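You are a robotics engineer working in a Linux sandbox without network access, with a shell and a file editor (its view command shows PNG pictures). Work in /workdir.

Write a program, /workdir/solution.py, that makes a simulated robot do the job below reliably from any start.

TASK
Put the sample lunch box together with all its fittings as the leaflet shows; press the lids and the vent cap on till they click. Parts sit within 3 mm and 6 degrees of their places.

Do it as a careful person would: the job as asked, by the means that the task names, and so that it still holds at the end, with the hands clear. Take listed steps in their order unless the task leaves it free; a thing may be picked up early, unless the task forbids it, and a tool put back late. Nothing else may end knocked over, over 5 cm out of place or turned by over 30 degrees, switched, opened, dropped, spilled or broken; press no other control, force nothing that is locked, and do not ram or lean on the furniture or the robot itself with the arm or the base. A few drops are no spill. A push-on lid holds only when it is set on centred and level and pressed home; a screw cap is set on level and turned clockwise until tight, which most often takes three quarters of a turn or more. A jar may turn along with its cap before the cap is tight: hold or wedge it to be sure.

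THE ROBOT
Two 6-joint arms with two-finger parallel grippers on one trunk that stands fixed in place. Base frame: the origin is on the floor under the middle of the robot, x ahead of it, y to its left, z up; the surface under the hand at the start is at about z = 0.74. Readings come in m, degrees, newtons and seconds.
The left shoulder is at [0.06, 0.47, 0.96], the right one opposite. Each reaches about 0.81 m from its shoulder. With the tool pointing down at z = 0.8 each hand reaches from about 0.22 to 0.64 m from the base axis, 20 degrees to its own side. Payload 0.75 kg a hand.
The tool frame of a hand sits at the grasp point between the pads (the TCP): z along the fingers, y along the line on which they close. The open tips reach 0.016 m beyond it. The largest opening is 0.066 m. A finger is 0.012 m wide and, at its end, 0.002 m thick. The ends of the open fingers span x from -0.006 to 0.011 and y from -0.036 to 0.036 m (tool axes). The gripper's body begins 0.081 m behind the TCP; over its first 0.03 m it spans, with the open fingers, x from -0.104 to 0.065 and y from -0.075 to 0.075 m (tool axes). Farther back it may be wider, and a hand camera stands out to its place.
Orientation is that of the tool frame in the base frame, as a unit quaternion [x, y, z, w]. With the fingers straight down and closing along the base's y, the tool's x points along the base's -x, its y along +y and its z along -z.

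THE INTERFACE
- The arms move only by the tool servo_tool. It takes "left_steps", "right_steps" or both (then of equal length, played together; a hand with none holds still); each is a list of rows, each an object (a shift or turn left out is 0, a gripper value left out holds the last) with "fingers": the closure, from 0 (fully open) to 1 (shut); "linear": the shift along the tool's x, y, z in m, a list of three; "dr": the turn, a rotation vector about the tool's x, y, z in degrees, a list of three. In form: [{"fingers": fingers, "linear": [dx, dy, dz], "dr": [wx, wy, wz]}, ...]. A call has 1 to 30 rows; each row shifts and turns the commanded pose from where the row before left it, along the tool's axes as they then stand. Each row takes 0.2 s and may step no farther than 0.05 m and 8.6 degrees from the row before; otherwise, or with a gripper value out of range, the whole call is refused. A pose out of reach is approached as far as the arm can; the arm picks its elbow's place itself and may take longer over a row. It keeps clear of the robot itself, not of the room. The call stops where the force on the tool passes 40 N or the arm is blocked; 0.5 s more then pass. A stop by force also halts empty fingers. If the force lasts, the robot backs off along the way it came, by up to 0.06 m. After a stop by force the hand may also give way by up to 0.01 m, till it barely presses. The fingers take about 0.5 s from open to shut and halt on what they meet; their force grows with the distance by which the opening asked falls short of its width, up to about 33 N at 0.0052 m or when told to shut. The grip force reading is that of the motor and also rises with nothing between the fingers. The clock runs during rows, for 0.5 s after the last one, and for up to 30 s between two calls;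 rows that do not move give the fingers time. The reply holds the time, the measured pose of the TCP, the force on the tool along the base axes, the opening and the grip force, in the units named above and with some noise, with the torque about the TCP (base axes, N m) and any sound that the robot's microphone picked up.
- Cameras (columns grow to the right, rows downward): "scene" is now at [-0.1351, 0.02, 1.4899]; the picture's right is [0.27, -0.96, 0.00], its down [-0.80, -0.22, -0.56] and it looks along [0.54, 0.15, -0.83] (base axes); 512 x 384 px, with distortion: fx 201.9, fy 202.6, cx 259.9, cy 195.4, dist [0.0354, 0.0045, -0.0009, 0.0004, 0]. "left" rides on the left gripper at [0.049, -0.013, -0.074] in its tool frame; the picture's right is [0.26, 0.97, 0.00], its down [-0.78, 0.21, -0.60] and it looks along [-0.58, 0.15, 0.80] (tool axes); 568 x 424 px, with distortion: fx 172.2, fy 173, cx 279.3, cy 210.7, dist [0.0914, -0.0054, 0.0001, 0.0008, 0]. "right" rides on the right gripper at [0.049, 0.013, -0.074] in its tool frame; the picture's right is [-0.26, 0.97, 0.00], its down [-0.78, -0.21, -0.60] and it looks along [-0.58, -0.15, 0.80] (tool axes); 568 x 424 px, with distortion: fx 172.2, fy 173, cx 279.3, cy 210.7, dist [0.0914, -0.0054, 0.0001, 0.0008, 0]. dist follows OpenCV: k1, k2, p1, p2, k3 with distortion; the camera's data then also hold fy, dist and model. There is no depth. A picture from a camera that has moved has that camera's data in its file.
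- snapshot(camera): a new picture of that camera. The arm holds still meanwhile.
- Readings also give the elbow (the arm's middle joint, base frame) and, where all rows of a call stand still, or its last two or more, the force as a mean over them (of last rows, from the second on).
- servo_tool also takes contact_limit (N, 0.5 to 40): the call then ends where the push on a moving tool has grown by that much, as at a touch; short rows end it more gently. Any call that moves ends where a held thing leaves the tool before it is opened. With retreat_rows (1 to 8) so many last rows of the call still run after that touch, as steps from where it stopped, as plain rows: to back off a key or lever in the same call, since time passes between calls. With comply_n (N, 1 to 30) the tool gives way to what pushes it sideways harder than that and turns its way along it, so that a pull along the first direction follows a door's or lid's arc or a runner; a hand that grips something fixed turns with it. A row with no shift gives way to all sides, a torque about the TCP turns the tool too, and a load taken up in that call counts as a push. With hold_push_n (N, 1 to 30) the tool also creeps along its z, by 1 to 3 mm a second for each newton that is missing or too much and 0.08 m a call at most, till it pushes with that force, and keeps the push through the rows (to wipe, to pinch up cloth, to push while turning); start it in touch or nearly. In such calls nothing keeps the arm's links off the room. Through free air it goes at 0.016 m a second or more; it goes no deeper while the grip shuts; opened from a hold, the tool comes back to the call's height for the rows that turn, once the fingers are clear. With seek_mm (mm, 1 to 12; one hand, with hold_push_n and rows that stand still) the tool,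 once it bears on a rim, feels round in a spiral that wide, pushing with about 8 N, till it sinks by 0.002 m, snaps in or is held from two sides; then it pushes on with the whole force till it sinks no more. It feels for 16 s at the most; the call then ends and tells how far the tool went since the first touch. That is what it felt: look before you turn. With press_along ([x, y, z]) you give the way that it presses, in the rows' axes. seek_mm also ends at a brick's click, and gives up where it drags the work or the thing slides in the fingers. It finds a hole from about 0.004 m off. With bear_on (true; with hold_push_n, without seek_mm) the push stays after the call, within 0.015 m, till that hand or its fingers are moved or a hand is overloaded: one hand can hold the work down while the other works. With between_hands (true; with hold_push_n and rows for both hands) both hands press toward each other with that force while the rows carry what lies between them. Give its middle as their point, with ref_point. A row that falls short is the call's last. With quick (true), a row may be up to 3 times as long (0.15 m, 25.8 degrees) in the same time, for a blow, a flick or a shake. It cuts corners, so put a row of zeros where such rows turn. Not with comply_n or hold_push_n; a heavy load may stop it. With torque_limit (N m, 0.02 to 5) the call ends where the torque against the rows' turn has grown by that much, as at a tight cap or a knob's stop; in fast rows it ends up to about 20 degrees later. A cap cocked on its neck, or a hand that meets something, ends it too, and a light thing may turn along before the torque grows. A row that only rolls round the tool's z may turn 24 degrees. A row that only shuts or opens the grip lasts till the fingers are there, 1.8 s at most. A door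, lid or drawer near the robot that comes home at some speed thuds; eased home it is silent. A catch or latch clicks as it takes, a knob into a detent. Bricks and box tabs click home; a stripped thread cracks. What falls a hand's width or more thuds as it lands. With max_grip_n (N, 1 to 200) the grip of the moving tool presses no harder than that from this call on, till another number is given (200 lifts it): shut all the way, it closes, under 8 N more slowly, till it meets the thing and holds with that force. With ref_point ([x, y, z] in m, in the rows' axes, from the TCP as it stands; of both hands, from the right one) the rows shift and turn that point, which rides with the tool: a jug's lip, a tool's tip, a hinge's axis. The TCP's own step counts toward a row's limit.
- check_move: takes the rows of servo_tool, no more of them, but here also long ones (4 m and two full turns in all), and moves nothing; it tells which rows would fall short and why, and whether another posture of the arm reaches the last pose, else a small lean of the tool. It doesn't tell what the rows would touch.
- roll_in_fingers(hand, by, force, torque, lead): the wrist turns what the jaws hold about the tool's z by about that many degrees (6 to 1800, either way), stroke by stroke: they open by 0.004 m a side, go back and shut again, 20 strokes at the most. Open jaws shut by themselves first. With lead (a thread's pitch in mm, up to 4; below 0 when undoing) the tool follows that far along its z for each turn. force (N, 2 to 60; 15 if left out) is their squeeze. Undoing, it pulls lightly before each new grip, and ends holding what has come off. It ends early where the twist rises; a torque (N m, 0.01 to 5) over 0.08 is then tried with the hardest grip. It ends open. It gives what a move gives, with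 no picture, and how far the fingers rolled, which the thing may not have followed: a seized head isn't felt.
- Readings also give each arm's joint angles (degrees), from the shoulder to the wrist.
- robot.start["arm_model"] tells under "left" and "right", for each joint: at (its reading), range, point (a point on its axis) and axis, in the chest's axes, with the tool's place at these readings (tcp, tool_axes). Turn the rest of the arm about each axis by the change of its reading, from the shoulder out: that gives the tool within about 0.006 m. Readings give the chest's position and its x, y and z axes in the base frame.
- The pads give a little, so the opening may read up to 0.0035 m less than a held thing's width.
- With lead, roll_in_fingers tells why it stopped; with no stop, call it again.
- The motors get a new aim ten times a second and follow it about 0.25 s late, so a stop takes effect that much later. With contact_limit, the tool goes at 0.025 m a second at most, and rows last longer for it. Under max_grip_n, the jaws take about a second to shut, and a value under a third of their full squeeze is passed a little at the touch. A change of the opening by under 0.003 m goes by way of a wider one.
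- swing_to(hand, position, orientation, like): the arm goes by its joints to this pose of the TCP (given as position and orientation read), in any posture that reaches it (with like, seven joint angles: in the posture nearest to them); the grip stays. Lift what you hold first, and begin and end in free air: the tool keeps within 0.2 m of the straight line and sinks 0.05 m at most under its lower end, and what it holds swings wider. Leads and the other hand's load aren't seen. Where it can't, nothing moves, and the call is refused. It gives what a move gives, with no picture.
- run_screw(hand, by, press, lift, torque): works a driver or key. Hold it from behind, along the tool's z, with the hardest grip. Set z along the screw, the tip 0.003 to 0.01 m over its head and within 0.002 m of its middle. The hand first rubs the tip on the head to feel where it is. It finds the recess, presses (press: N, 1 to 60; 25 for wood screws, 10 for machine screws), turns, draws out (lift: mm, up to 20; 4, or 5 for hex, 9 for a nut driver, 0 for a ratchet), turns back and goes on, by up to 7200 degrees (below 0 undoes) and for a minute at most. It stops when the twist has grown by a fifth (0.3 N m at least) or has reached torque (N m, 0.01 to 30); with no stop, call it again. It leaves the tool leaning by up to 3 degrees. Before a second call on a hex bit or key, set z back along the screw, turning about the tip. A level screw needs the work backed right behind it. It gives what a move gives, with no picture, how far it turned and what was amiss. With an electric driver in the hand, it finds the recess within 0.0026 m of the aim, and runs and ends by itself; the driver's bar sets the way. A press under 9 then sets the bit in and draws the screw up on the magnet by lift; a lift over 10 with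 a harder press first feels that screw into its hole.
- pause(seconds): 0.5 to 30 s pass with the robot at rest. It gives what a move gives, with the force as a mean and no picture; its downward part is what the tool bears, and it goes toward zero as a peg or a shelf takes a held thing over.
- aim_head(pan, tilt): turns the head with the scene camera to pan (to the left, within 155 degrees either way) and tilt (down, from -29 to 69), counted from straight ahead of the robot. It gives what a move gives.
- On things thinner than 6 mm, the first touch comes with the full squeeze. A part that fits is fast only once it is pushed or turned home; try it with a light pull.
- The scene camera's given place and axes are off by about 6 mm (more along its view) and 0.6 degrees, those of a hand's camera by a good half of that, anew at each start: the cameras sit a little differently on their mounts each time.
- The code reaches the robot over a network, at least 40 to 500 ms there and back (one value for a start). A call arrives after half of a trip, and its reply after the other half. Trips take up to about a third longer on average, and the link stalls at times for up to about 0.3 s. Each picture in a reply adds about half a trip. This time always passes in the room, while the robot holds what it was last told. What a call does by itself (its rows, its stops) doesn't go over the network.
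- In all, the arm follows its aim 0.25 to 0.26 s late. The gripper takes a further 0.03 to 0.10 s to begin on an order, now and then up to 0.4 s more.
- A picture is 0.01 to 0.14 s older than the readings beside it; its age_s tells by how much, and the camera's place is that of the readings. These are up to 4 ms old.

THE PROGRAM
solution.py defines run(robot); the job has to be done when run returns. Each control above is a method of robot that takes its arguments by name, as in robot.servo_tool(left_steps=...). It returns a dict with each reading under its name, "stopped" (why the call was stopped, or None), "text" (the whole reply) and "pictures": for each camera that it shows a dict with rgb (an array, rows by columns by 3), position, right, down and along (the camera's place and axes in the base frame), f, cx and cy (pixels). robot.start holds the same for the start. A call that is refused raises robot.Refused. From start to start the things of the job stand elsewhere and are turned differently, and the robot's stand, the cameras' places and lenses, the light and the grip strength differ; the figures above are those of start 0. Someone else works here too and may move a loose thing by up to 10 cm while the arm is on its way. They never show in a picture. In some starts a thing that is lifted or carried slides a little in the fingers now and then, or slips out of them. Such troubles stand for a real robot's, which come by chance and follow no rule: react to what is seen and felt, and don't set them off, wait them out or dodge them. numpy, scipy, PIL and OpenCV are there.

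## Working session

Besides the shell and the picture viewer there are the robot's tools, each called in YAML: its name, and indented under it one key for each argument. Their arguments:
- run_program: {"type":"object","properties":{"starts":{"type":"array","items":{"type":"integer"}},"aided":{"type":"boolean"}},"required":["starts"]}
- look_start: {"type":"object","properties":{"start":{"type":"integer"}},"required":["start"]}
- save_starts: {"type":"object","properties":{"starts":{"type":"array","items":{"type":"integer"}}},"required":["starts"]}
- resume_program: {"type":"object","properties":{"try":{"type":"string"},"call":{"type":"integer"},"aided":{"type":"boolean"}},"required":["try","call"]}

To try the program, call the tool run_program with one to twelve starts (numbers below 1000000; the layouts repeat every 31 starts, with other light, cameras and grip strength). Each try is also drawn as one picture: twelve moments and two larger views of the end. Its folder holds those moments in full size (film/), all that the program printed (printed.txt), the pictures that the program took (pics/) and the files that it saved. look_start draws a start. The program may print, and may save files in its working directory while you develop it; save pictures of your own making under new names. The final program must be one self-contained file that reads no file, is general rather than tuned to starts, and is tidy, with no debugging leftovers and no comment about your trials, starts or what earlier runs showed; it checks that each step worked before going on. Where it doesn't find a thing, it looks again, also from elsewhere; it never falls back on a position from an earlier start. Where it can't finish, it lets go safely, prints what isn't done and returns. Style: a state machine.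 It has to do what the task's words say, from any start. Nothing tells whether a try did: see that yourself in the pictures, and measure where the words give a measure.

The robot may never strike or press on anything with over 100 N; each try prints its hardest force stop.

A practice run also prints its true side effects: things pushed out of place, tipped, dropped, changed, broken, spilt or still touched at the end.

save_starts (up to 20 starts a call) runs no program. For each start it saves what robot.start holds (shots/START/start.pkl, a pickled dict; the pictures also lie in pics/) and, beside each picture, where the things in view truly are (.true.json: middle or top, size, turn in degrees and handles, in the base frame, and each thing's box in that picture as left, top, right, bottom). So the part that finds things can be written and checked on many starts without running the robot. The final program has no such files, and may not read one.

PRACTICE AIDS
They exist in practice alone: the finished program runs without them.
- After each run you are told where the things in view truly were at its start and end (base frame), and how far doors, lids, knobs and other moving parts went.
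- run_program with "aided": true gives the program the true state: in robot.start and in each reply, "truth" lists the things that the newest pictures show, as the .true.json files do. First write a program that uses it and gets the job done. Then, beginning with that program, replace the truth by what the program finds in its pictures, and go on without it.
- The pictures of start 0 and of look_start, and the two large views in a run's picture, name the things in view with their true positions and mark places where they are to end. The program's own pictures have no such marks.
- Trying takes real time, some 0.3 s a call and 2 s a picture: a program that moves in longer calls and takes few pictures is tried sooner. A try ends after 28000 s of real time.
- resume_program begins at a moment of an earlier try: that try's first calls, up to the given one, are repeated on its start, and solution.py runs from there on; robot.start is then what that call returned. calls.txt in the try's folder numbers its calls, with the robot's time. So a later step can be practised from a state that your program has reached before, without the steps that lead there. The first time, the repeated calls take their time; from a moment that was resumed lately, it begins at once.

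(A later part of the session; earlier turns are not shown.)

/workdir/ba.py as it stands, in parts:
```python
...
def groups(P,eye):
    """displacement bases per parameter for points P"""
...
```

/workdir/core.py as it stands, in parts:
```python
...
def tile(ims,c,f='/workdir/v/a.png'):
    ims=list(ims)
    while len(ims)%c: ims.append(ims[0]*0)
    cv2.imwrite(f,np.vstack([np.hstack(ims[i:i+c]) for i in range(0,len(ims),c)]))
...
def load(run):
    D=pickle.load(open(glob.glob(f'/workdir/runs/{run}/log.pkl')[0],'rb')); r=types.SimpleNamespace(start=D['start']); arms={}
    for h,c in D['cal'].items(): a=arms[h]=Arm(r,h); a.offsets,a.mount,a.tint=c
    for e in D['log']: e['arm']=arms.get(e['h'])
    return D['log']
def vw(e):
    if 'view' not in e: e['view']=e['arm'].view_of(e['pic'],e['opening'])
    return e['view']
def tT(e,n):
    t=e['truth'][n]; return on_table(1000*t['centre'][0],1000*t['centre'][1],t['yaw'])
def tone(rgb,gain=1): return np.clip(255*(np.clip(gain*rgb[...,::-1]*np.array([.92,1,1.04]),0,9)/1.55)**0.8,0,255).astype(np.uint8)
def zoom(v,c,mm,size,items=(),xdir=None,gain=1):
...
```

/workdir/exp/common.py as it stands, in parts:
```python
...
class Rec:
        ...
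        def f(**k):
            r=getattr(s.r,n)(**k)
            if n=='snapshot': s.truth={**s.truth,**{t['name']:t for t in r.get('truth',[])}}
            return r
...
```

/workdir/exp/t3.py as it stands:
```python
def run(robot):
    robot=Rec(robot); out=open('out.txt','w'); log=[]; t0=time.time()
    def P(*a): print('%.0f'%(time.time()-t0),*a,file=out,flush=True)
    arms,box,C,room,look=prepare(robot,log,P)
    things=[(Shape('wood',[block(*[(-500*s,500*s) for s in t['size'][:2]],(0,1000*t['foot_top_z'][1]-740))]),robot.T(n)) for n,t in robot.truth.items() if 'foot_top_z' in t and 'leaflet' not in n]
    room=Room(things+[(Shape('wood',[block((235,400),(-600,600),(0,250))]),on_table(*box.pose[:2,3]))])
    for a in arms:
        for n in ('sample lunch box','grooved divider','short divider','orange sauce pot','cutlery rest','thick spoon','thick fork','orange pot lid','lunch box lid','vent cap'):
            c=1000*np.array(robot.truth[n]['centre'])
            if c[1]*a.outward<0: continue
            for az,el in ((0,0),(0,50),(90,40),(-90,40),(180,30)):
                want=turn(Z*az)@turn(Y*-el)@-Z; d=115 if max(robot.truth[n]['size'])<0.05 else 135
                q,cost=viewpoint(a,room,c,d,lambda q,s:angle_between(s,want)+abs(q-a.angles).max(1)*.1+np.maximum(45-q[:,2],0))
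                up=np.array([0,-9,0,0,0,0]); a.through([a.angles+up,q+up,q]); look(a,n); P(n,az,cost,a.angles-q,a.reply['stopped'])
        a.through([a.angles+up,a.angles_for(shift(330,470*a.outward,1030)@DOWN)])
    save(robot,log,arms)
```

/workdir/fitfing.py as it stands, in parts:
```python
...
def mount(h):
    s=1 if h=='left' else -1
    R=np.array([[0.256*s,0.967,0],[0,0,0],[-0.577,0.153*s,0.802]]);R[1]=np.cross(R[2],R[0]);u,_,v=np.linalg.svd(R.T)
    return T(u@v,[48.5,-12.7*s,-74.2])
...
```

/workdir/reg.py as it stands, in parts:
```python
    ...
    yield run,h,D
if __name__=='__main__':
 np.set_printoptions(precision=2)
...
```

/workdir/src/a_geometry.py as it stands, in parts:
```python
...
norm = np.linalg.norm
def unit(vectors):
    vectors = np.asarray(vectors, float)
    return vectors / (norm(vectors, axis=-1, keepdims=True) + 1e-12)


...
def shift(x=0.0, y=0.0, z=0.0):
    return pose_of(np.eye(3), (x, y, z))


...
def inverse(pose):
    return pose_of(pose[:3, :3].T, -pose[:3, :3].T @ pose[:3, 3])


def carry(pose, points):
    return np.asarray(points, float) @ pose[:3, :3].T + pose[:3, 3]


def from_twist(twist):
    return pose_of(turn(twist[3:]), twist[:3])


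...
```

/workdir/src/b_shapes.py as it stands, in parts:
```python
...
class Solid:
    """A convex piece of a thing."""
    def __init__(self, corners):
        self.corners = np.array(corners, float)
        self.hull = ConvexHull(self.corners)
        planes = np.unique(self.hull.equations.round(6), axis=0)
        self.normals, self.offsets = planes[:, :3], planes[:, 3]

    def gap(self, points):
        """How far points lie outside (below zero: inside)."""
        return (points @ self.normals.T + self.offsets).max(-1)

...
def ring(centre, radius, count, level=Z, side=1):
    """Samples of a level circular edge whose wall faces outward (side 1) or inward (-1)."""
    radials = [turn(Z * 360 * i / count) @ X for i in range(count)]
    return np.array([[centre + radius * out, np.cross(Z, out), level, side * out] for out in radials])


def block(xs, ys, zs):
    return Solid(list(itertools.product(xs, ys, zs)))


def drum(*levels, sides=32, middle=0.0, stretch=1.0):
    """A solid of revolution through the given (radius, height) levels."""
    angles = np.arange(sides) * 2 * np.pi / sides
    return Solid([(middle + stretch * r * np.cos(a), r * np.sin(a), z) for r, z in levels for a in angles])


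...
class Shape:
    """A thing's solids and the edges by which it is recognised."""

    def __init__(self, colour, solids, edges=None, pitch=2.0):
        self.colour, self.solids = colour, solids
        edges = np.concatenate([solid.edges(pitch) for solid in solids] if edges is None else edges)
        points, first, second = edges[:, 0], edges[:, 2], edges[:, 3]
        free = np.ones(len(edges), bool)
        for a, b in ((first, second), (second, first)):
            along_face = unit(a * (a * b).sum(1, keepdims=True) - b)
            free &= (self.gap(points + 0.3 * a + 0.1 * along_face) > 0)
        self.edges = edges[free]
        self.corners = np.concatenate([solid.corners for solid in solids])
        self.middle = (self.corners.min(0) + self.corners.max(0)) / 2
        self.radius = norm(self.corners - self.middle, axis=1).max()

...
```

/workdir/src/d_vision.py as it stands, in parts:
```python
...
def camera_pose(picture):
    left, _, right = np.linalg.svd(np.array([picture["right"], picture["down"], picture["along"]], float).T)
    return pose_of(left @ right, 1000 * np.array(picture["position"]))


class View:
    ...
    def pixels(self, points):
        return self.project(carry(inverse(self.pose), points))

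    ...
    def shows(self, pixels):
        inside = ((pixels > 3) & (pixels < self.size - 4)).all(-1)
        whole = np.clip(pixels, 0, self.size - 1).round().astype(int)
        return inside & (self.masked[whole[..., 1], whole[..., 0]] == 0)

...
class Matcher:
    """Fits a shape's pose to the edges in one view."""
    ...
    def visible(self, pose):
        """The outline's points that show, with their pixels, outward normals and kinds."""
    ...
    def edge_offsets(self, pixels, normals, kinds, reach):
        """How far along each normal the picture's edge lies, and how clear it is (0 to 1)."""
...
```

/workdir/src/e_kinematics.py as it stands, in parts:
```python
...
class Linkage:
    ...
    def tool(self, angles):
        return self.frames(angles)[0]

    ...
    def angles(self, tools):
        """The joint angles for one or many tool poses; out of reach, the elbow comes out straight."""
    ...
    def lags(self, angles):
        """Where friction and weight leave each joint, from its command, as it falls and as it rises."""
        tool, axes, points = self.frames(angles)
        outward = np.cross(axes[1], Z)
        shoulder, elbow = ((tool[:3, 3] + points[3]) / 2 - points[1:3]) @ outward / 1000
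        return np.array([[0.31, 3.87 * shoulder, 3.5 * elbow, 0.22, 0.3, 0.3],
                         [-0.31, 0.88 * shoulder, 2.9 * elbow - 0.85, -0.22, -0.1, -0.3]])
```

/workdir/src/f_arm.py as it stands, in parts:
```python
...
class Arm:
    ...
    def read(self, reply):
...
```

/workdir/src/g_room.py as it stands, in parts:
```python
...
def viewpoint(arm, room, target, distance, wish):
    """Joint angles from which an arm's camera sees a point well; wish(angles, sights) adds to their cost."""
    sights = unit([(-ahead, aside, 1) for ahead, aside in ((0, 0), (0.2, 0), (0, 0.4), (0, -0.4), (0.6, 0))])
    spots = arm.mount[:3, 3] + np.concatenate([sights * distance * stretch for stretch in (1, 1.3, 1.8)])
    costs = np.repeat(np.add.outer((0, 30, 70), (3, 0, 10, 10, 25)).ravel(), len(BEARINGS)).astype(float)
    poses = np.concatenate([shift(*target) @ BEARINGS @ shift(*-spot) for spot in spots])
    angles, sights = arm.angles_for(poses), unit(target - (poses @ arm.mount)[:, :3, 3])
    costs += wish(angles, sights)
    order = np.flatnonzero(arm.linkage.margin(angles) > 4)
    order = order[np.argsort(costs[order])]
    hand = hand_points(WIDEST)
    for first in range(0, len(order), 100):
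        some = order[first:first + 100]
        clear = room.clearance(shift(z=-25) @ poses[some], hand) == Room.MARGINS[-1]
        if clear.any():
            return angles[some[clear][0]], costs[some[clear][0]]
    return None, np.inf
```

View /workdir/v/a.png

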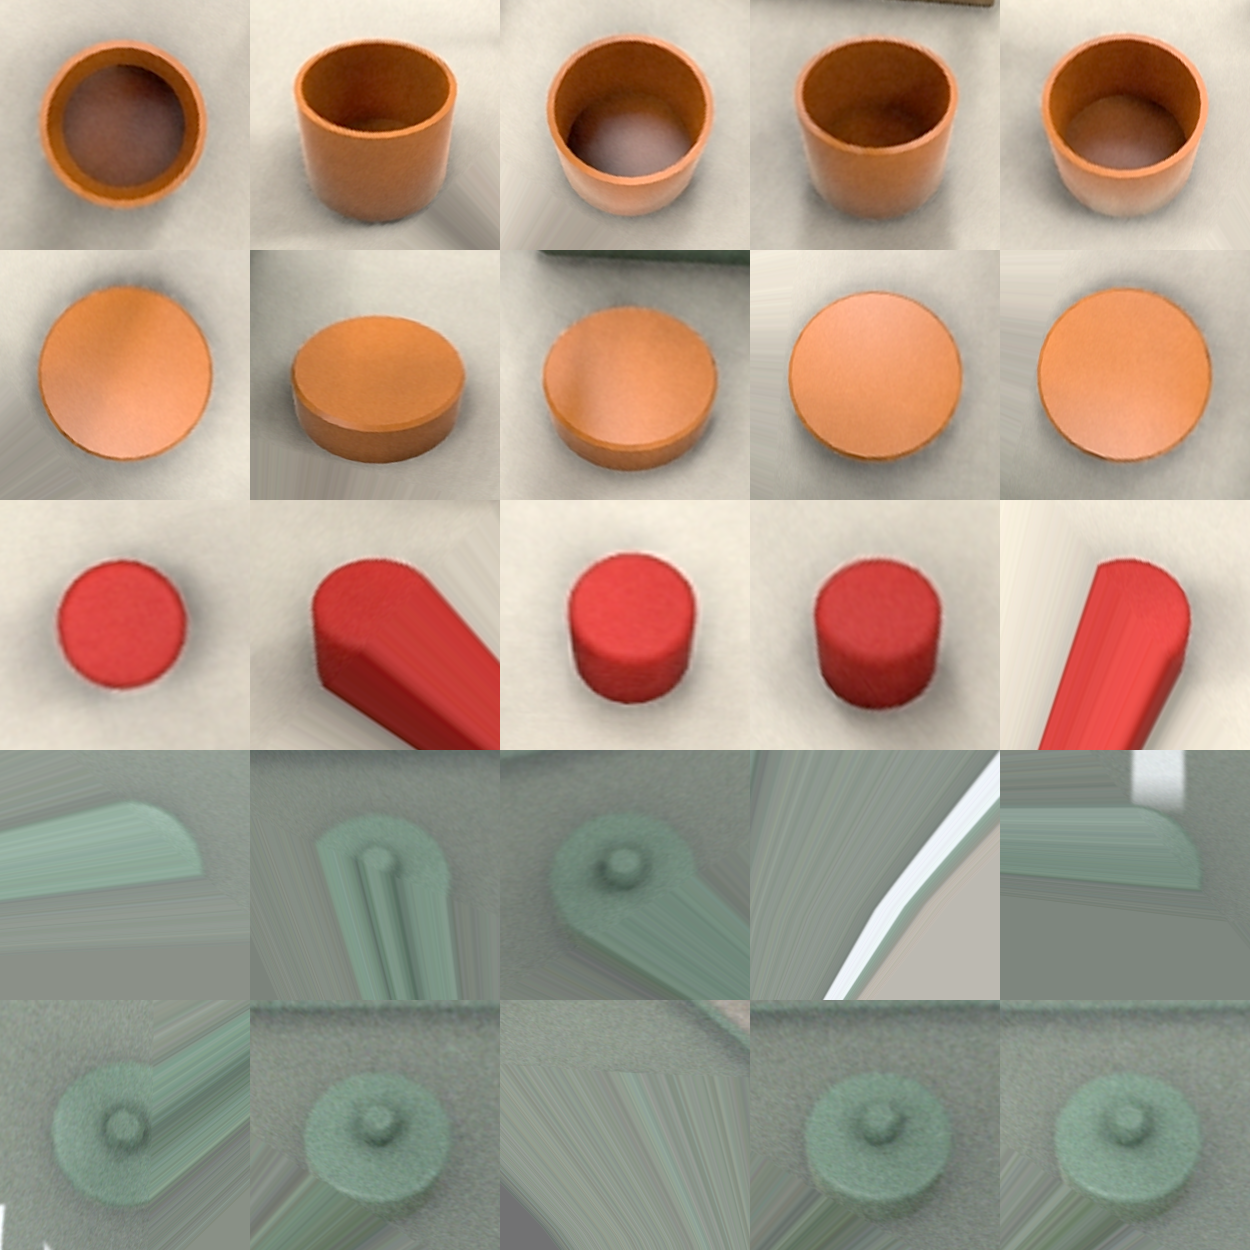

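```bash
cd /workdir; python3 - <<'E'
s=open('/workdir/src/g_room.py').read()
s=s.replace("unit([(-ahead, aside, 1) for ahead, aside in ((0, 0), (0.2, 0), (0, 0.4), (0, -0.4), (0.6, 0))])","unit([(0, -0.25, 1), (0, -0.42, 1), (0.5, -0.5, 1), (-0.5, -0.5, 1), (0, 0.1, 1)]) @ arm.mount[:3, :3].T").replace("(3, 0, 10, 10, 25)","(2, 0, 15, 15, 20)")
open('/workdir/src/g_room.py','w').write(s)
E
cat > t.py <<'E'
exec(open('core.py').read())
L=load('011_start26')+load('011_start8'); ims=[]
for n,mm in(('thick spoon',160),('thick fork',160),('grooved divider',140),('cutlery rest',210),('short divider',160),('lunch box lid',260)):
    E=[e for e in L if e['tag']==n]; sc=[]
    for e in E:
        T=tT(e,n); s=500*np.array(e['truth'][n]['size']); v=vw(e)
        sc.append(v.shows(v.pixels(carry(T,[(x*s[0],y*s[1],5) for x in np.linspace(-1,1,9) for y in(-1,1)]))).mean())
    for i in np.argsort(sc)[::-1][:3]:
        e=E[i]; ims.append(zoom(vw(e),1000*np.array(e['truth'][n]['centre']),mm,(480,190),xdir=tT(e,n)[:3,0]))
tile(ims,3)
E
python3 t.py
```

```text
(no output)
```

View /workdir/v/a.png

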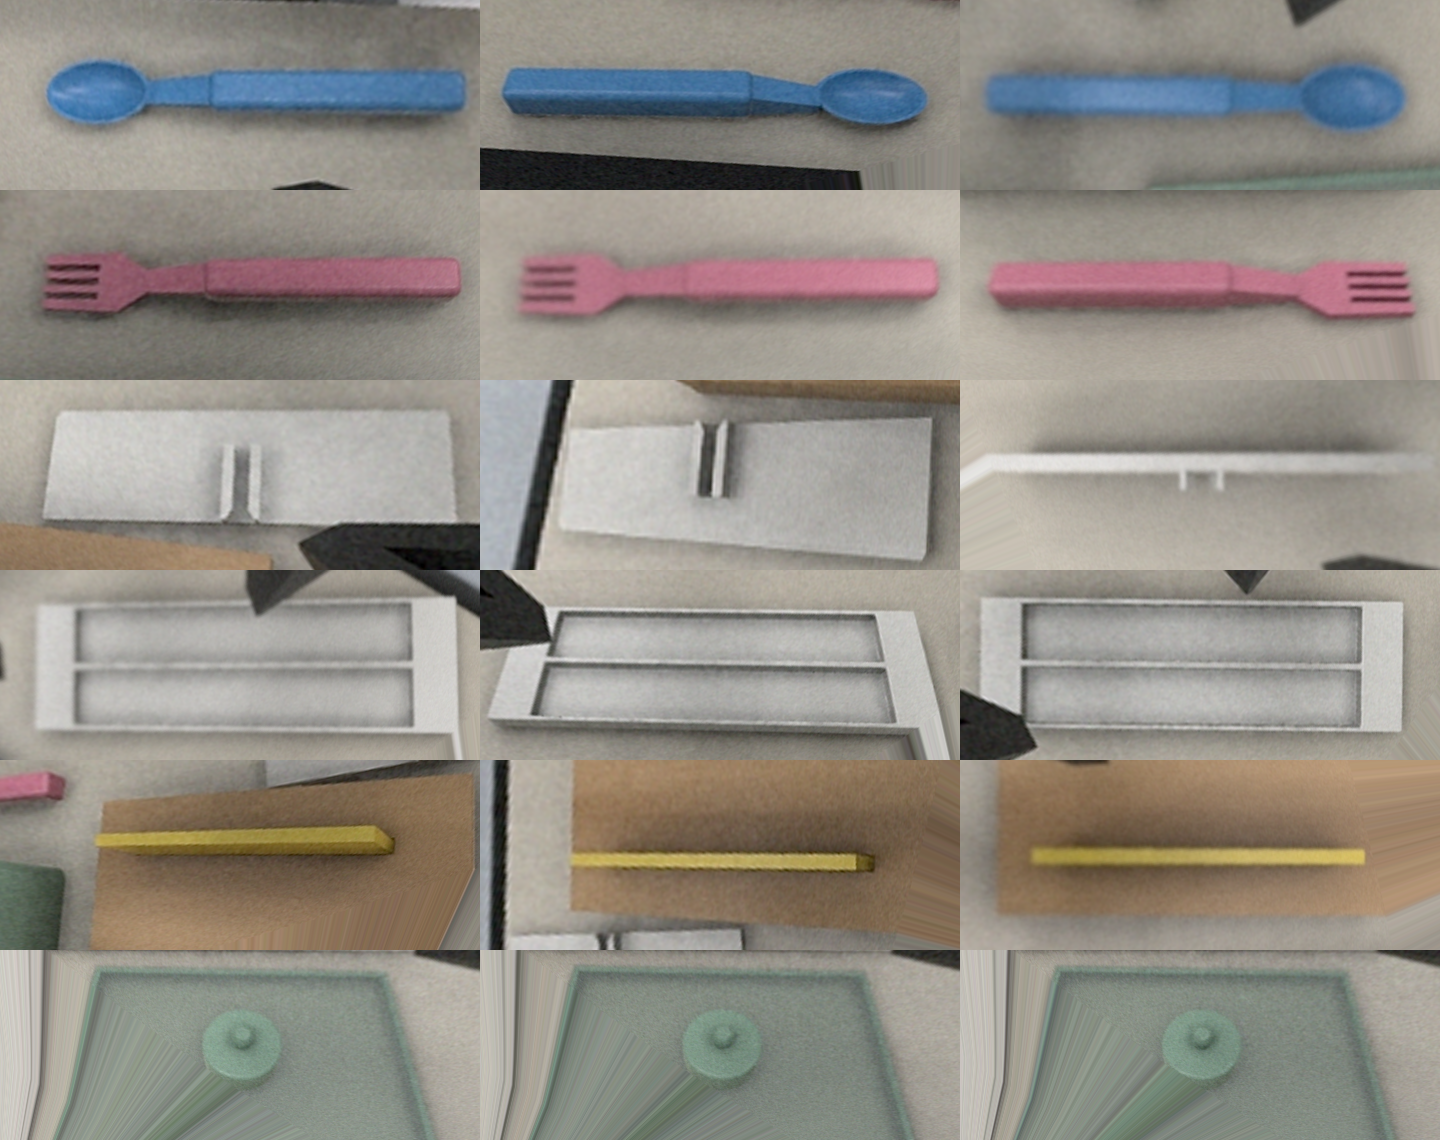

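```bash
cd /workdir; python3 - <<'E'
s=open('/workdir/src/b_shapes.py').read()
s=s.replace('''    def __init__(self, colour, solids, edges=None, pitch=2.0):
        self.colour, self.solids = colour, solids
        edges = np.concatenate([solid.edges(pitch) for solid in solids] if edges is None else edges)
        points, first, second = edges[:, 0], edges[:, 2], edges[:, 3]
        free = np.ones(len(edges), bool)
        for a, b in ((first, second), (second, first)):
            along_face = unit(a * (a * b).sum(1, keepdims=True) - b)
            free &= (self.gap(points + 0.3 * a + 0.1 * along_face) > 0)
        self.edges = edges[free]
        self.corners''','''    def __init__(self, colour, solids, edges=None, marks=()):
        self.colour, self.solids = colour, solids
        self.edges = np.concatenate([*(edges or [self.open_edges()]), *marks])
        self.corners''').replace('''    def gap(self, points):
        return np.min(''','''    def open_edges(self):
        """The edges of the solids, without those where one solid joins another."""
        edges = np.concatenate([solid.edges(2.0) for solid in self.solids])
        for one, other in ((2, 3), (3, 2)):
            a, b = edges[:, one], edges[:, other]
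            along_face = unit(a * (a * b).sum(1, keepdims=True) - b)
            edges = edges[self.gap(edges[:, 0] + 0.3 * a + 0.1 * along_face) > 0]
        return edges

    def gap(self, points):
        return np.min(''').replace('''def drum(''','''def loft(*sections):
    """A solid along x through the given (x, half width, bottom, top) sections."""
    return Solid([(x, y, z) for x, half, *heights in sections for y in (-half, half) for z in heights])


def drum(''')
open('/workdir/src/b_shapes.py','w').write(s)
E
cat >> src/c_parts.py <<'E'


def grooved_shape(half=59.5, thick=2.0, top=35.0, rib_in=2.5, rib_out=5.5, rib_front=7.0, rib_low=12.0, rib_top=33.0):
    return Shape("white", [block((-half, half), (-thick, thick), (0, top))] + [
        block((side * rib_in, side * rib_out), (thick, rib_front), (rib_low, rib_top)) for side in (-1, 1)])


def short_shape(half=48.5, thick=2.0, top=35.0):
    return Shape("yellow", [block((-half, half), (-thick, thick), (0, top))])


def holder_shape(hx=70.0, hy=42.5, top=17.0):
    return Shape("wood", [block((-hx, hx), (-hy, hy), (0, top))])


def pot_shape(colour="orange", r=18.0, top=28.0, foot=0.5, inner=16.0):
    return Shape(colour, [drum((r, foot), (r, top))], marks=[ring(top * Z, inner, 32, side=-1)])


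def cap_shape(colour="orange", r=20.5, top=11.5, foot=0.2, bevel=1.0):
    return Shape(colour, [drum((r, foot), (r, top - bevel), (r - 1.05 * bevel, top))])


def rest_shape(hx=91.0, hy=28.0, top=9.0, lane=73.5, wall=2.0, mid=1.0, foot=0.5):
    return Shape("white", [block((-hx, hx), (-hy, hy), (foot, 3)), block((-lane, lane), (-mid, mid), (3, top))]
                 + [block((side * lane, side * hx), (-hy, hy), (3, top)) for side in (-1, 1)]
                 + [block((-lane, lane), (side * (hy - wall), side * hy), (3, top)) for side in (-1, 1)])


def handle(end, neck, half, top, bevel):
    return Solid([(x, side * y, z) for x in (end, neck) for side in (-1, 1) for y, z in
                  ((half - bevel, 0), (half, bevel), (half, top - bevel), (half - 1.05 * bevel, top))])


def spoon_shape(end=-69.5, neck=13.0, half=6.5, top=13.0, bevel=1.0, n0=5.0, n1=3.5, t0=11.0, t1=6.0, mid=53.0, r=11.0, a=16.5, rim=6.0):
    return Shape("blue", [handle(end, neck, half, top, bevel), loft((neck, n0, 1, t0), (38, n1, 1, t1)),
                          drum((r / 2, 0.5), (r, rim - 1), (r, rim), sides=20, middle=mid, stretch=a / r)])


def fork_shape(end=-70.0, neck=13.0, half=6.5, top=13.0, bevel=1.0, n0=5.0, n1=3.5, t0=11.0, t1=6.0, x1=35.0, x2=44.0, x3=70.0, w=10.5, b1=2.0):
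    return Shape("pink", [handle(end, neck, half, top, bevel), loft((neck, n0, 1, t0), (x1, n1, b1, t1)),
                          loft((x1, n1, b1, t1), (x2, w, b1, t1), (x3, w, b1, t1))])


def lid_shape(hx=98.5, hy=66.5, top=12.0, foot=0.5, knob=20.0, knob_top=26.0, peg=4.5, peg_top=35.0):
    return Shape("green", [block((-hx, hx), (-hy, hy), (foot, top)), drum((knob, top), (knob, knob_top)),
                           drum((peg, knob_top), (peg, peg_top), sides=12)])
E
cat > fitshape.py <<'E'
exec(open('core.py').read())
import inspect
from scipy.spatial import cKDTree
np.set_printoptions(precision=2)
def fitshape(fn,groups,fixed=(),mm=60,size=(250,250),others=lambda T:(),sig=2.0,show=4,**kw):
    """groups: list of (pose, sigma6, views)"""
    P={k:v.default for k,v in inspect.signature(fn).parameters.items()}; P.update(kw)
    names=[k for k,v in P.items() if isinstance(v,float) and k not in fixed]; p0=np.array([P[k] for k in names]); p=p0.copy()
    mk=lambda p:fn(**{**P,**dict(zip(names,p))})
    V=[(g,v) for g,G in enumerate(groups) for v in G[2]]; n=len(p); N=n+6*len(groups)+6*len(V); x=np.zeros(N)
    prior=np.r_[np.full(n,sig),np.concatenate([G[1] for G in groups]),np.tile([.35,.35,.35,.15,.15,.1],len(V))]
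    def pose(x,i):
        g,v=V[i]; w=x[n+6*len(groups)+6*i:][:6]
        return v.pose@from_twist(w)@inverse(v.pose)@groups[g][0]@from_twist(x[n+6*g:][:6])
    for reach in (6,5,4,3,2.5,2,1.5,1.5):
        S=mk(p0+x[:n]); var=[mk(p0+x[:n]+0.01*e).edges[:,0] for e in np.eye(n)]; trees=[cKDTree(q) for q in var]
        H=np.diag(prior**-2.); b=-x*prior**-2.; sup=[]
        for i,(g,v) in enumerate(V):
            T=pose(x,i); M=Matcher(v,S,others(T)); pts,px,nm,k=M.visible(T)
            if len(pts)<8: sup.append(0); continue
            o,c=M.edge_offsets(px,nm,k,reach); J=np.zeros((len(pts),N))
            for j in range(n):
                d,ii=trees[j].query(pts); J[:,j]=((v.pixels(carry(T,var[j][ii]))-px)*nm).sum(1)/0.01*(d<0.05)
            for j in list(range(n+6*g,n+6*g+6))+list(range(n+6*len(groups)+6*i,n+6*len(groups)+6*i+6)):
                y=x.copy(); y[j]+=0.01; J[:,j]=((v.pixels(carry(pose(y,i),pts))-px)*nm).sum(1)/0.01
            w=c/(1+(o/max(.5*reach,.6))**2)**2/0.5; H+=J.T@(J*w[:,None]); b+=J.T@(w*o); sup.append((np.minimum(2*c,1)*np.exp(-.5*(o/.7)**2)).mean())
        x+=np.linalg.solve(H,b)
    sd=np.sqrt(np.diag(np.linalg.inv(H)))
    print(fn.__name__,', '.join('%s=%.2f(%.2f)'%t for t in zip(names,p0+x[:n],sd)),'\n  sup',np.array(sup),'pose',x[n:n+6*len(groups)])
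    S=mk(p0+x[:n]); cnt=[len(Matcher(v,S).visible(pose(x,i))[0]) for i,(g,v) in enumerate(V)]
    return [zoom(V[i][1],carry(pose(x,i),S.middle),mm,size,[(S,pose(x,i),others(pose(x,i)))],xdir=pose(x,i)[:3,0] if size[0]!=size[1] else None) for i in np.argsort(cnt)[::-1][:show]]
FL=np.array([.7,.7,.01,.01,.01,.7])
if __name__=='__main__':
    Ls=[load('011_start26'),load('011_start8')]
    def G(n,T=np.eye(4),which=(0,1),tag=None,sig=FL,extra=()):
        out=[]
        for w in which:
            E=[e for e in Ls[w] if e['tag']==(tag or n)]; c=E[-1]['truth'][n]['centre']
            out.append((tT(E[-1],n)@T,sig,[vw(e) for e in Ls[w] if e['tag'] in (tag or n,)+extra and e['truth'][n]['centre']==c]))
        return out
    ims=fitshape(pot_shape,G('orange sauce pot'),show=2,size=(240,240))+fitshape(cap_shape,G('orange pot lid'),show=2,size=(240,240))+fitshape(cap_shape,G('vent cap'),colour='red',r=10.,top=16.,mm=40,show=2,size=(240,240))
    rows=[np.hstack(ims)]; k=dict(size=(480,190),show=3)
    rows+=[np.hstack(fitshape(spoon_shape,G('thick spoon'),mm=160,**k)),np.hstack(fitshape(fork_shape,G('thick fork'),mm=160,**k)),np.hstack(fitshape(rest_shape,G('cutlery rest'),mm=210,**k))]
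    rows+=[np.hstack(fitshape(lid_shape,G('lunch box lid',extra=('sample lunch box',)),mm=260,sig=3,size=(480,260),show=3))]
    H=G('divider holder',tag='short divider'); fitshape(holder_shape,H)
    fitshape(short_shape,G('short divider',shift(z=5)),others=lambda T:[(holder_shape(),T@shift(z=-5))])
    fitshape(box_shape,G('sample lunch box',extra=('box',)))
    cv2.imwrite('v/a.png',np.vstack(rows))
E
python3 fitshape.py
```

```text
pot_shape r=18.01(0.04), top=26.05(0.26), foot=-0.83(0.39), inner=16.41(0.04) 
  sup [0.98 0.73 0.7  0.68 0.71 0.55 0.79 0.77 0.57 0.66] pose [-0.13  0.51  0.   -0.    0.    0.04  0.52  0.37 -0.   -0.   -0.    0.05]
cap_shape r=20.34(0.10), top=8.21(0.32), foot=-2.67(0.37), bevel=-0.27(0.08) 
  sup [0.99 0.87 0.88 0.98 0.98 0.   0.88 0.83 0.83 0.  ] pose [-0.34 -0.33  0.    0.    0.   -0.07  1.06  0.41 -0.   -0.    0.   -0.06]
cap_shape r=9.92(0.04), top=14.93(1.43), foot=-1.93(0.46), bevel=2.07(1.43) 
  sup [0.99 0.86 0.85 0.82 0.94 0.99 0.   0.94 0.86 0.9 ] pose [ 0.27  0.28  0.   -0.    0.   -0.05 -0.33  0.23 -0.    0.   -0.    0.05]
spoon_shape end=-68.51(0.50), neck=9.59(0.49), half=6.24(0.03), top=13.62(0.37), bevel=2.39(0.21), n0=5.13(0.10), n1=4.07(0.13), t0=10.91(0.31), t1=4.25(0.42), mid=50.14(0.49), r=11.37(0.05), a=18.58(0.09), rim=6.04(0.22) 
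  sup [0.88 0.76 0.8  0.63 0.96 0.85 0.86 0.83 0.71 0.89] pose [-0.1  -0.1  -0.    0.    0.   -0.52 -0.59 -0.66  0.   -0.    0.   -0.21]
fork_shape end=-67.91(0.50), neck=10.79(0.48), half=6.12(0.04), top=13.58(0.51), bevel=1.98(0.29), n0=5.20(0.10), n1=4.38(0.09), t0=11.52(0.35), t1=4.86(0.31), x1=33.00(0.50), x2=42.20(0.49), x3=69.27(0.48), w=10.21(0.05), b1=0.66(0.33) 
  sup [0.7  0.76 0.83 0.79 0.8  0.83 0.74 0.9  0.77 0.68] pose [-0.35 -0.52  0.   -0.   -0.    0.41 -0.21 -0.98 -0.   -0.    0.    0.11]
rest_shape hx=89.90(0.22), hy=27.81(0.07), top=8.22(0.39), lane=72.53(0.18), wall=1.90(0.03), mid=1.18(0.02), foot=0.91(0.44) 
  sup [0.96 0.84 0.77 0.86 0.96 0.98 0.98 0.95 0.9  0.98] pose [-0.67 -0.13 -0.   -0.    0.    0.3   2.98  0.1   0.   -0.   -0.   -0.68]
lid_shape hx=97.82(0.16), hy=65.94(0.11), top=7.81(0.27), foot=2.56(0.64), knob=20.30(0.06), knob_top=24.73(0.26), peg=3.90(0.09), peg_top=33.63(0.29) 
  sup [0.58 0.2  0.42 0.43 0.69 0.72 0.77 0.74 0.74 0.61 0.6  0.25 0.47 0.09 0.   0.73 0.67 0.73 0.71 0.72] pose [ 0.13 -0.81  0.   -0.    0.   -0.17  0.69 -1.05 -0.   -0.    0.   -0.77]
holder_shape hx=69.91(0.07), hy=42.42(0.05), top=15.83(0.11) 
  sup [0.96 0.95 0.91 0.93 0.97 0.93 0.9  0.87 0.71 0.87] pose [-1.01  0.59  0.   -0.   -0.   -0.05  0.16 -2.29  0.   -0.    0.   -0.14]
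short_shape half=48.94(0.29), thick=0.12(0.04), top=33.33(0.43) 
  sup [0.01 0.98 0.09 0.12 0.81 0.81 0.85 0.67 0.61 0.96] pose [-0.32 -0.77 -0.   -0.    0.   -0.03  0.01 -0.61 -0.    0.    0.   -0.21]
box_shape half_x=94.30(0.11), half_y=62.46(0.07), top=60.30(0.17), wall=2.35(0.02), foot=2.34(1.91), seat_x=50.75(0.07), seat_y=28.88(0.04), seat_inner=18.38(0.03), seat_outer=21.28(0.03), seat_top=8.18(0.25) 
  sup [0.81 0.85 0.79 0.77 0.78 0.87 0.81 0.85 0.95 0.91 0.83 0.92 0.74 0.58 0.66 0.76 0.84 0.76 0.9  0.89 0.86 0.76 0.83 0.82 0.72 0.81 0.74 0.73 0.85 0.78 0.58 0.73 0.79
 0.84] pose [ 0.01  0.07  0.   -0.01  0.   -0.21  0.63 -0.05 -0.   -0.01  0.01 -0.24]
```

View /workdir/v/a.png

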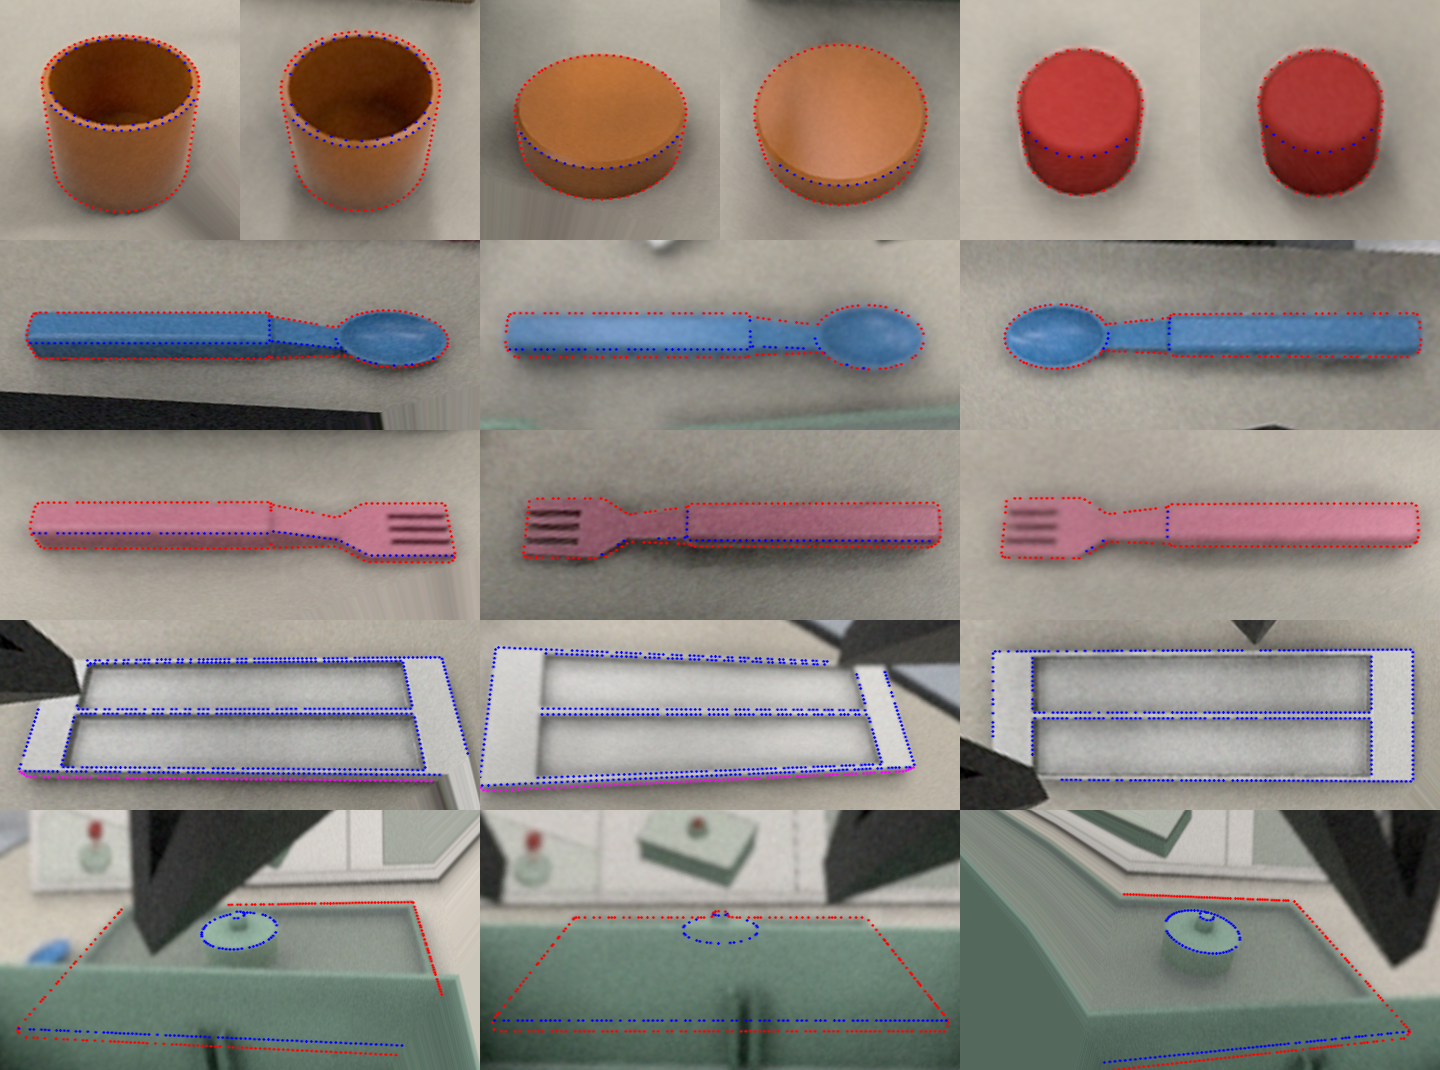

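```bash
cd /workdir; cat > bundle.py <<'E'
exec(open('core.py').read())
import inspect
from scipy.spatial import cKDTree
np.set_printoptions(precision=2)
runs=sys.argv[2:]; extra=sys.argv[1]
Ls=[load(r) for r in runs]
def D(fn,tight={},**kw):
    P={k:v.default for k,v in inspect.signature(fn).parameters.items()}; P.update(kw); return fn,P,[k for k,v in P.items() if isinstance(v,float)],tight
S={'sample lunch box':D(box_shape,top=62.,seat_top=9.5,foot=1.5),'orange sauce pot':D(pot_shape,{'top':.3,'foot':.4}),'orange pot lid':D(cap_shape,{'top':.3,'foot':.3,'bevel':.1}),
 'vent cap':D(cap_shape,{'top':.3,'foot':.3,'bevel':.1},colour='red',r=10.,top=16.),'thick spoon':D(spoon_shape,{'top':.3},neck=10.,mid=50.5,a=18.6,bevel=1.6),'thick fork':D(fork_shape,{'top':.3},neck=10.,x1=33.,x2=42.,bevel=1.6),
 'cutlery rest':D(rest_shape,{'top':.3}),'lunch box lid':D(lid_shape,top=10.),'divider holder':D(holder_shape,{'top':.3}),'short divider':D(short_shape,{'top':.3,'thick':.02})}
prior=[];idx={}
def add(k,s): idx[k]=np.arange(len(prior),len(prior)+len(s)); prior.extend(s)
for n,(fn,P,names,t) in S.items(): add(n,[t.get(k,1.5) for k in names])
e_=lambda c,s:s if c in extra else 1e-4
add('glob',[e_('g',2),e_('g',2),e_('g',2),e_('b',.3),e_('b',.3)])
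for g,L in enumerate(Ls):
    for n in S: add((g,n),[.3,.3,.01,.01,.01,.3])
    for h in('left','right'): add((g,h),[1,1,1,1,1,1,.3,.3,.3,.15,.15,.15,e_('f',1),e_('f',1),e_('f',1)])
prior=np.array(prior); N=len(prior); x=np.zeros(N); V=[(g,e) for g,L in enumerate(Ls) for e in L]; W=np.zeros((len(V),6)); ws=np.array([.3,.3,.3,.1,.1,.1])
for g,e in V: v=vw(e); a=e['arm']; e['q']=a.linkage.angles(camera_pose(e['pic'])@inverse(a.given_mount)); e['f']=v.focal.copy(); e['c']=v.centre.copy(); e['lag']=a.linkage.lags(e['q'])[0]; e['w']=np.cos(np.radians(e['q'][3]))*np.sin(np.radians(e['q'][1]+e['q'][2]+e['q'][4]))
def mk(n,p): fn,P,names,t=S[n]; return fn(**{**P,**{k:P[k]+d for k,d in zip(names,p)}})
def setv(x,g,e,w):
    a=e['arm'];p=x[idx[g,e['h']]];G=x[idx['glob']];v=e['view']
    v.pose=a.linkage.tool(e['q']+a.offsets+p[:6]+np.array([0,G[0]*(e['lag'][1]/3.87-.5),G[1]*(e['lag'][2]/3.5-.3),0,G[2]*e['w'],0]))@a.mount@from_twist(p[6:12])@from_twist(w); v.focal=e['f']*(1+p[12]/100); v.centre=e['c']+p[13:15]; return v
for reach in (4,3,2.5,2,1.5,1.5):
    Sh={n:mk(n,x[idx[n]]) for n in S}; var={n:[mk(n,x[idx[n]]+.01*d).edges[:,0] for d in np.eye(len(idx[n]))] for n in S}; tr={n:[cKDTree(q) for q in var[n]] for n in S}
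    H=np.diag(prior**-2.); b=-x*prior**-2.; keep=[]; sup=[]
    for i,(g,e) in enumerate(V):
        T0={n:tT(Ls[g][-1],n)@shift(z=5*(n=='short divider')) for n in S if e['truth'].get(n,{}).get('centre')==Ls[g][-1]['truth'][n]['centre']}; T={n:T0[n]@from_twist(x[idx[g,n]]) for n in T0}
        Js=[];os=[];wts=[]
        for n in T:
            v=setv(x,g,e,W[i])
            if norm(T[n][:3,3]-v.pose[:3,3])>330: continue
            M=Matcher(v,Sh[n],[(Sh[m],T[m]) for m in T if m!=n and m in('sample lunch box','divider holder','short divider')]); pts,px,nm,k=M.visible(T[n])
            if len(pts)<8: continue
            o,c=M.edge_offsets(px,nm,k,reach); J=np.zeros((len(pts),N+6)); d=lambda q:((q-px)*nm).sum(1)/.01; Wd=carry(T[n],pts)
            J[:,idx['glob'][3]]=k==0; J[:,idx['glob'][4]]=k==1; o=o-J[:,:N]@x
            for j,col in enumerate(idx[n]): dd,ii=tr[n][j].query(pts); J[:,col]=d(v.pixels(carry(T[n],var[n][j][ii])))*(dd<.05)
            for j,col in enumerate(idx[g,n]): J[:,col]=d(v.pixels(carry(T[n]@from_twist(.01*np.eye(6)[j]),pts)))
            for col in [*idx[g,e['h']],*idx['glob'][:3]]: y=x.copy(); y[col]+=.01; J[:,col]=d(setv(y,g,e,W[i]).pixels(Wd))
            for j in range(6): J[:,N+j]=d(setv(x,g,e,W[i]+.01*np.eye(6)[j]).pixels(Wd))
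            Js.append(J);os.append(o);wts.append(c/(1+(o/max(.4*reach,.6))**2)**2/(.3+.003*len(o))); sup.append(np.minimum(2*c,1)*np.exp(-.5*(o/.5)**2))
        if not Js: continue
        J=np.vstack(Js);o=np.concatenate(os);w=np.concatenate(wts); A=J.T@(J*w[:,None]); r=J.T@(w*o); Ai=np.linalg.inv(A[N:,N:]+np.diag(ws**-2.)); rw=r[N:]-W[i]*ws**-2.
        H+=A[:N,:N]-A[:N,N:]@Ai@A[N:,:N]; b+=r[:N]-A[:N,N:]@Ai@rw; keep.append((i,Ai,rw,A[N:,:N]))
    dx=np.linalg.solve(H,b); x+=dx
    for i,Ai,rw,B in keep: W[i]+=Ai@(rw-B@dx)
print('support',np.concatenate(sup).mean(),'wobble',W.std(0)); sd=np.sqrt(np.diag(np.linalg.inv(H)))
for n,(fn,P,names,t) in S.items(): print(n,', '.join('%s=%.2f'%(k,P[k]+d) for k,d in zip(names,x[idx[n]])),*[x[idx[g,n]][[0,1,5]] for g in range(len(Ls))])
print('glob',x[idx['glob']],sd[idx['glob']])
for g in range(len(Ls)):
    for h in('left','right'): print(g,h,x[idx[g,h]])
E
(python3 bundle.py - 011_start26 011_start8 > /tmp/a.txt &  python3 bundle.py gbf 011_start26 011_start8 > /tmp/b.txt; wait); cat /tmp/a.txt /tmp/b.txt
```

```text
support 0.6705123926090998 wobble [0.23 0.2  0.23 0.07 0.06 0.09]
sample lunch box half_x=94.63, half_y=62.64, top=61.17, wall=2.39, foot=0.84, seat_x=51.05, seat_y=29.02, seat_inner=18.48, seat_outer=21.40, seat_top=8.38 [ 0.21  0.46 -0.15] [0.71 0.34 0.2 ]
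orange sauce pot r=17.89, top=27.39, foot=0.96, inner=16.29 [0.24 0.01 0.02] [ 0.01  0.42 -0.01]
orange pot lid r=20.41, top=11.06, foot=-0.29, bevel=1.02 [-0.75  0.05 -0.02] [ 0.51  0.4  -0.01]
vent cap r=9.84, top=15.43, foot=-0.35, bevel=1.05 [ 0.2  -0.21 -0.02] [-0.48 -0.07  0.  ]
thick spoon end=-68.44, neck=10.35, half=5.94, top=12.71, bevel=1.25, n0=5.11, n1=4.01, t0=10.73, t1=4.91, mid=51.19, r=11.35, a=18.71, rim=6.39 [ 0.01 -0.33 -0.45] [ 0.07 -0.18  0.25]
thick fork end=-68.56, neck=10.37, half=5.93, top=12.31, bevel=0.81, n0=5.19, n1=4.21, t0=11.30, t1=4.58, x1=33.22, x2=42.60, x3=70.14, w=10.21, b1=0.32 [ 0.06 -0.06  0.46] [ 0.05 -0.48  0.43]
cutlery rest hx=90.51, hy=28.02, top=8.34, lane=72.97, wall=2.09, mid=1.22, foot=0.94 [-0.15 -0.65  0.34] [ 0.48  0.48 -0.25]
lunch box lid hx=98.57, hy=66.87, top=8.15, foot=0.14, knob=20.59, knob_top=25.36, peg=3.96, peg_top=34.55 [ 0.3   0.25 -0.07] [ 0.61 -0.72 -0.47]
divider holder hx=70.04, hy=42.49, top=16.27 [-0.66  0.57 -0.12] [ 0.37 -0.15  0.25]
short divider half=48.59, thick=2.01, top=34.11 [ 0.23  0.06 -0.07] [ 0.55  0.42 -0.24]
glob [-0. -0. -0. -0.  0.] [0. 0. 0. 0. 0.]
0 left [-0.07 -0.18  0.13  0.23 -0.16 -0.23 -0.05 -1.01 -0.94 -0.16  0.01  0.03 -0.    0.    0.  ]
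0 right [-0.04 -0.27  0.17  0.02  0.   -0.    0.35 -0.32  0.33  0.    0.04 -0.06 -0.    0.    0.  ]
1 left [-0.   -0.15 -0.02  0.07 -0.07 -0.42  0.17 -1.36 -0.21 -0.07 -0.03 -0.07  0.    0.    0.  ]
1 right [ 0.01 -0.2   0.01 -0.13  0.17 -0.3   0.14 -0.13  0.48  0.09  0.06  0.   -0.    0.    0.  ]
support 0.6738739875109668 wobble [0.22 0.2  0.22 0.07 0.06 0.08]
sample lunch box half_x=94.66, half_y=62.68, top=61.28, wall=2.26, foot=0.75, seat_x=51.09, seat_y=29.03, seat_inner=18.62, seat_outer=21.28, seat_top=8.47 [ 0.24  0.5  -0.15] [0.69 0.36 0.2 ]
orange sauce pot r=17.90, top=27.52, foot=0.90, inner=16.39 [0.25 0.02 0.02] [ 0.03  0.36 -0.01]
orange pot lid r=20.41, top=11.21, foot=-0.29, bevel=1.00 [-0.77  0.09 -0.02] [ 0.47  0.38 -0.01]
vent cap r=9.88, top=15.50, foot=-0.34, bevel=1.04 [ 0.15 -0.21 -0.02] [-0.4  -0.12  0.  ]
thick spoon end=-68.47, neck=10.31, half=5.92, top=12.80, bevel=1.12, n0=5.12, n1=4.00, t0=10.96, t1=5.11, mid=51.26, r=11.37, a=18.71, rim=6.55 [ 0.07 -0.32 -0.45] [-0.   -0.14  0.23]
thick fork end=-68.66, neck=10.24, half=5.94, top=12.37, bevel=0.65, n0=5.18, n1=4.22, t0=11.57, t1=4.82, x1=33.33, x2=42.39, x3=70.12, w=10.21, b1=0.24 [ 0.11 -0.08  0.47] [ 0.07 -0.45  0.38]
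cutlery rest hx=90.40, hy=27.87, top=8.39, lane=73.10, wall=1.78, mid=1.13, foot=0.42 [-0.08 -0.69  0.33] [ 0.45  0.53 -0.27]
lunch box lid hx=98.59, hy=66.83, top=8.41, foot=-0.04, knob=20.42, knob_top=25.46, peg=3.82, peg_top=34.68 [ 0.36  0.33 -0.07] [ 0.61 -0.7  -0.5 ]
divider holder hx=70.03, hy=42.47, top=16.53 [-0.64  0.63 -0.14] [ 0.35 -0.08  0.21]
short divider half=48.67, thick=2.00, top=34.40 [ 0.2   0.06 -0.08] [ 0.52  0.42 -0.26]
glob [-0.16 -0.03 -0.08 -0.09  0.18] [0.08 0.19 0.04 0.02 0.02]
0 left [-0.07 -0.13  0.07  0.24 -0.11 -0.22  0.01 -0.88 -1.06 -0.16  0.03  0.03 -0.05  0.2   0.07]
0 right [-0.04 -0.25  0.14  0.02  0.02  0.01  0.47 -0.16  0.23 -0.04  0.08 -0.07 -0.08  0.33  0.23]
1 left [-0.   -0.14 -0.05  0.07 -0.03 -0.39  0.29 -1.3  -0.59 -0.12 -0.02 -0.09  0.21  0.13  0.26]
1 right [ 0.02 -0.15 -0.06 -0.14  0.22 -0.28  0.26  0.06  0.28  0.05  0.09 -0.01 -0.03  0.28  0.24]
```

```bash
cd /workdir; cat > t.py <<'E'
exec(open('core.py').read())
L=load('011_start26'); ims=[]
for e in L:
    if e['tag']=='survey': ims.append(tone(vw(e).rgb)[330::-1,::-1])
tile(ims,3)
E
python3 t.py
```

```text
(no output)
```

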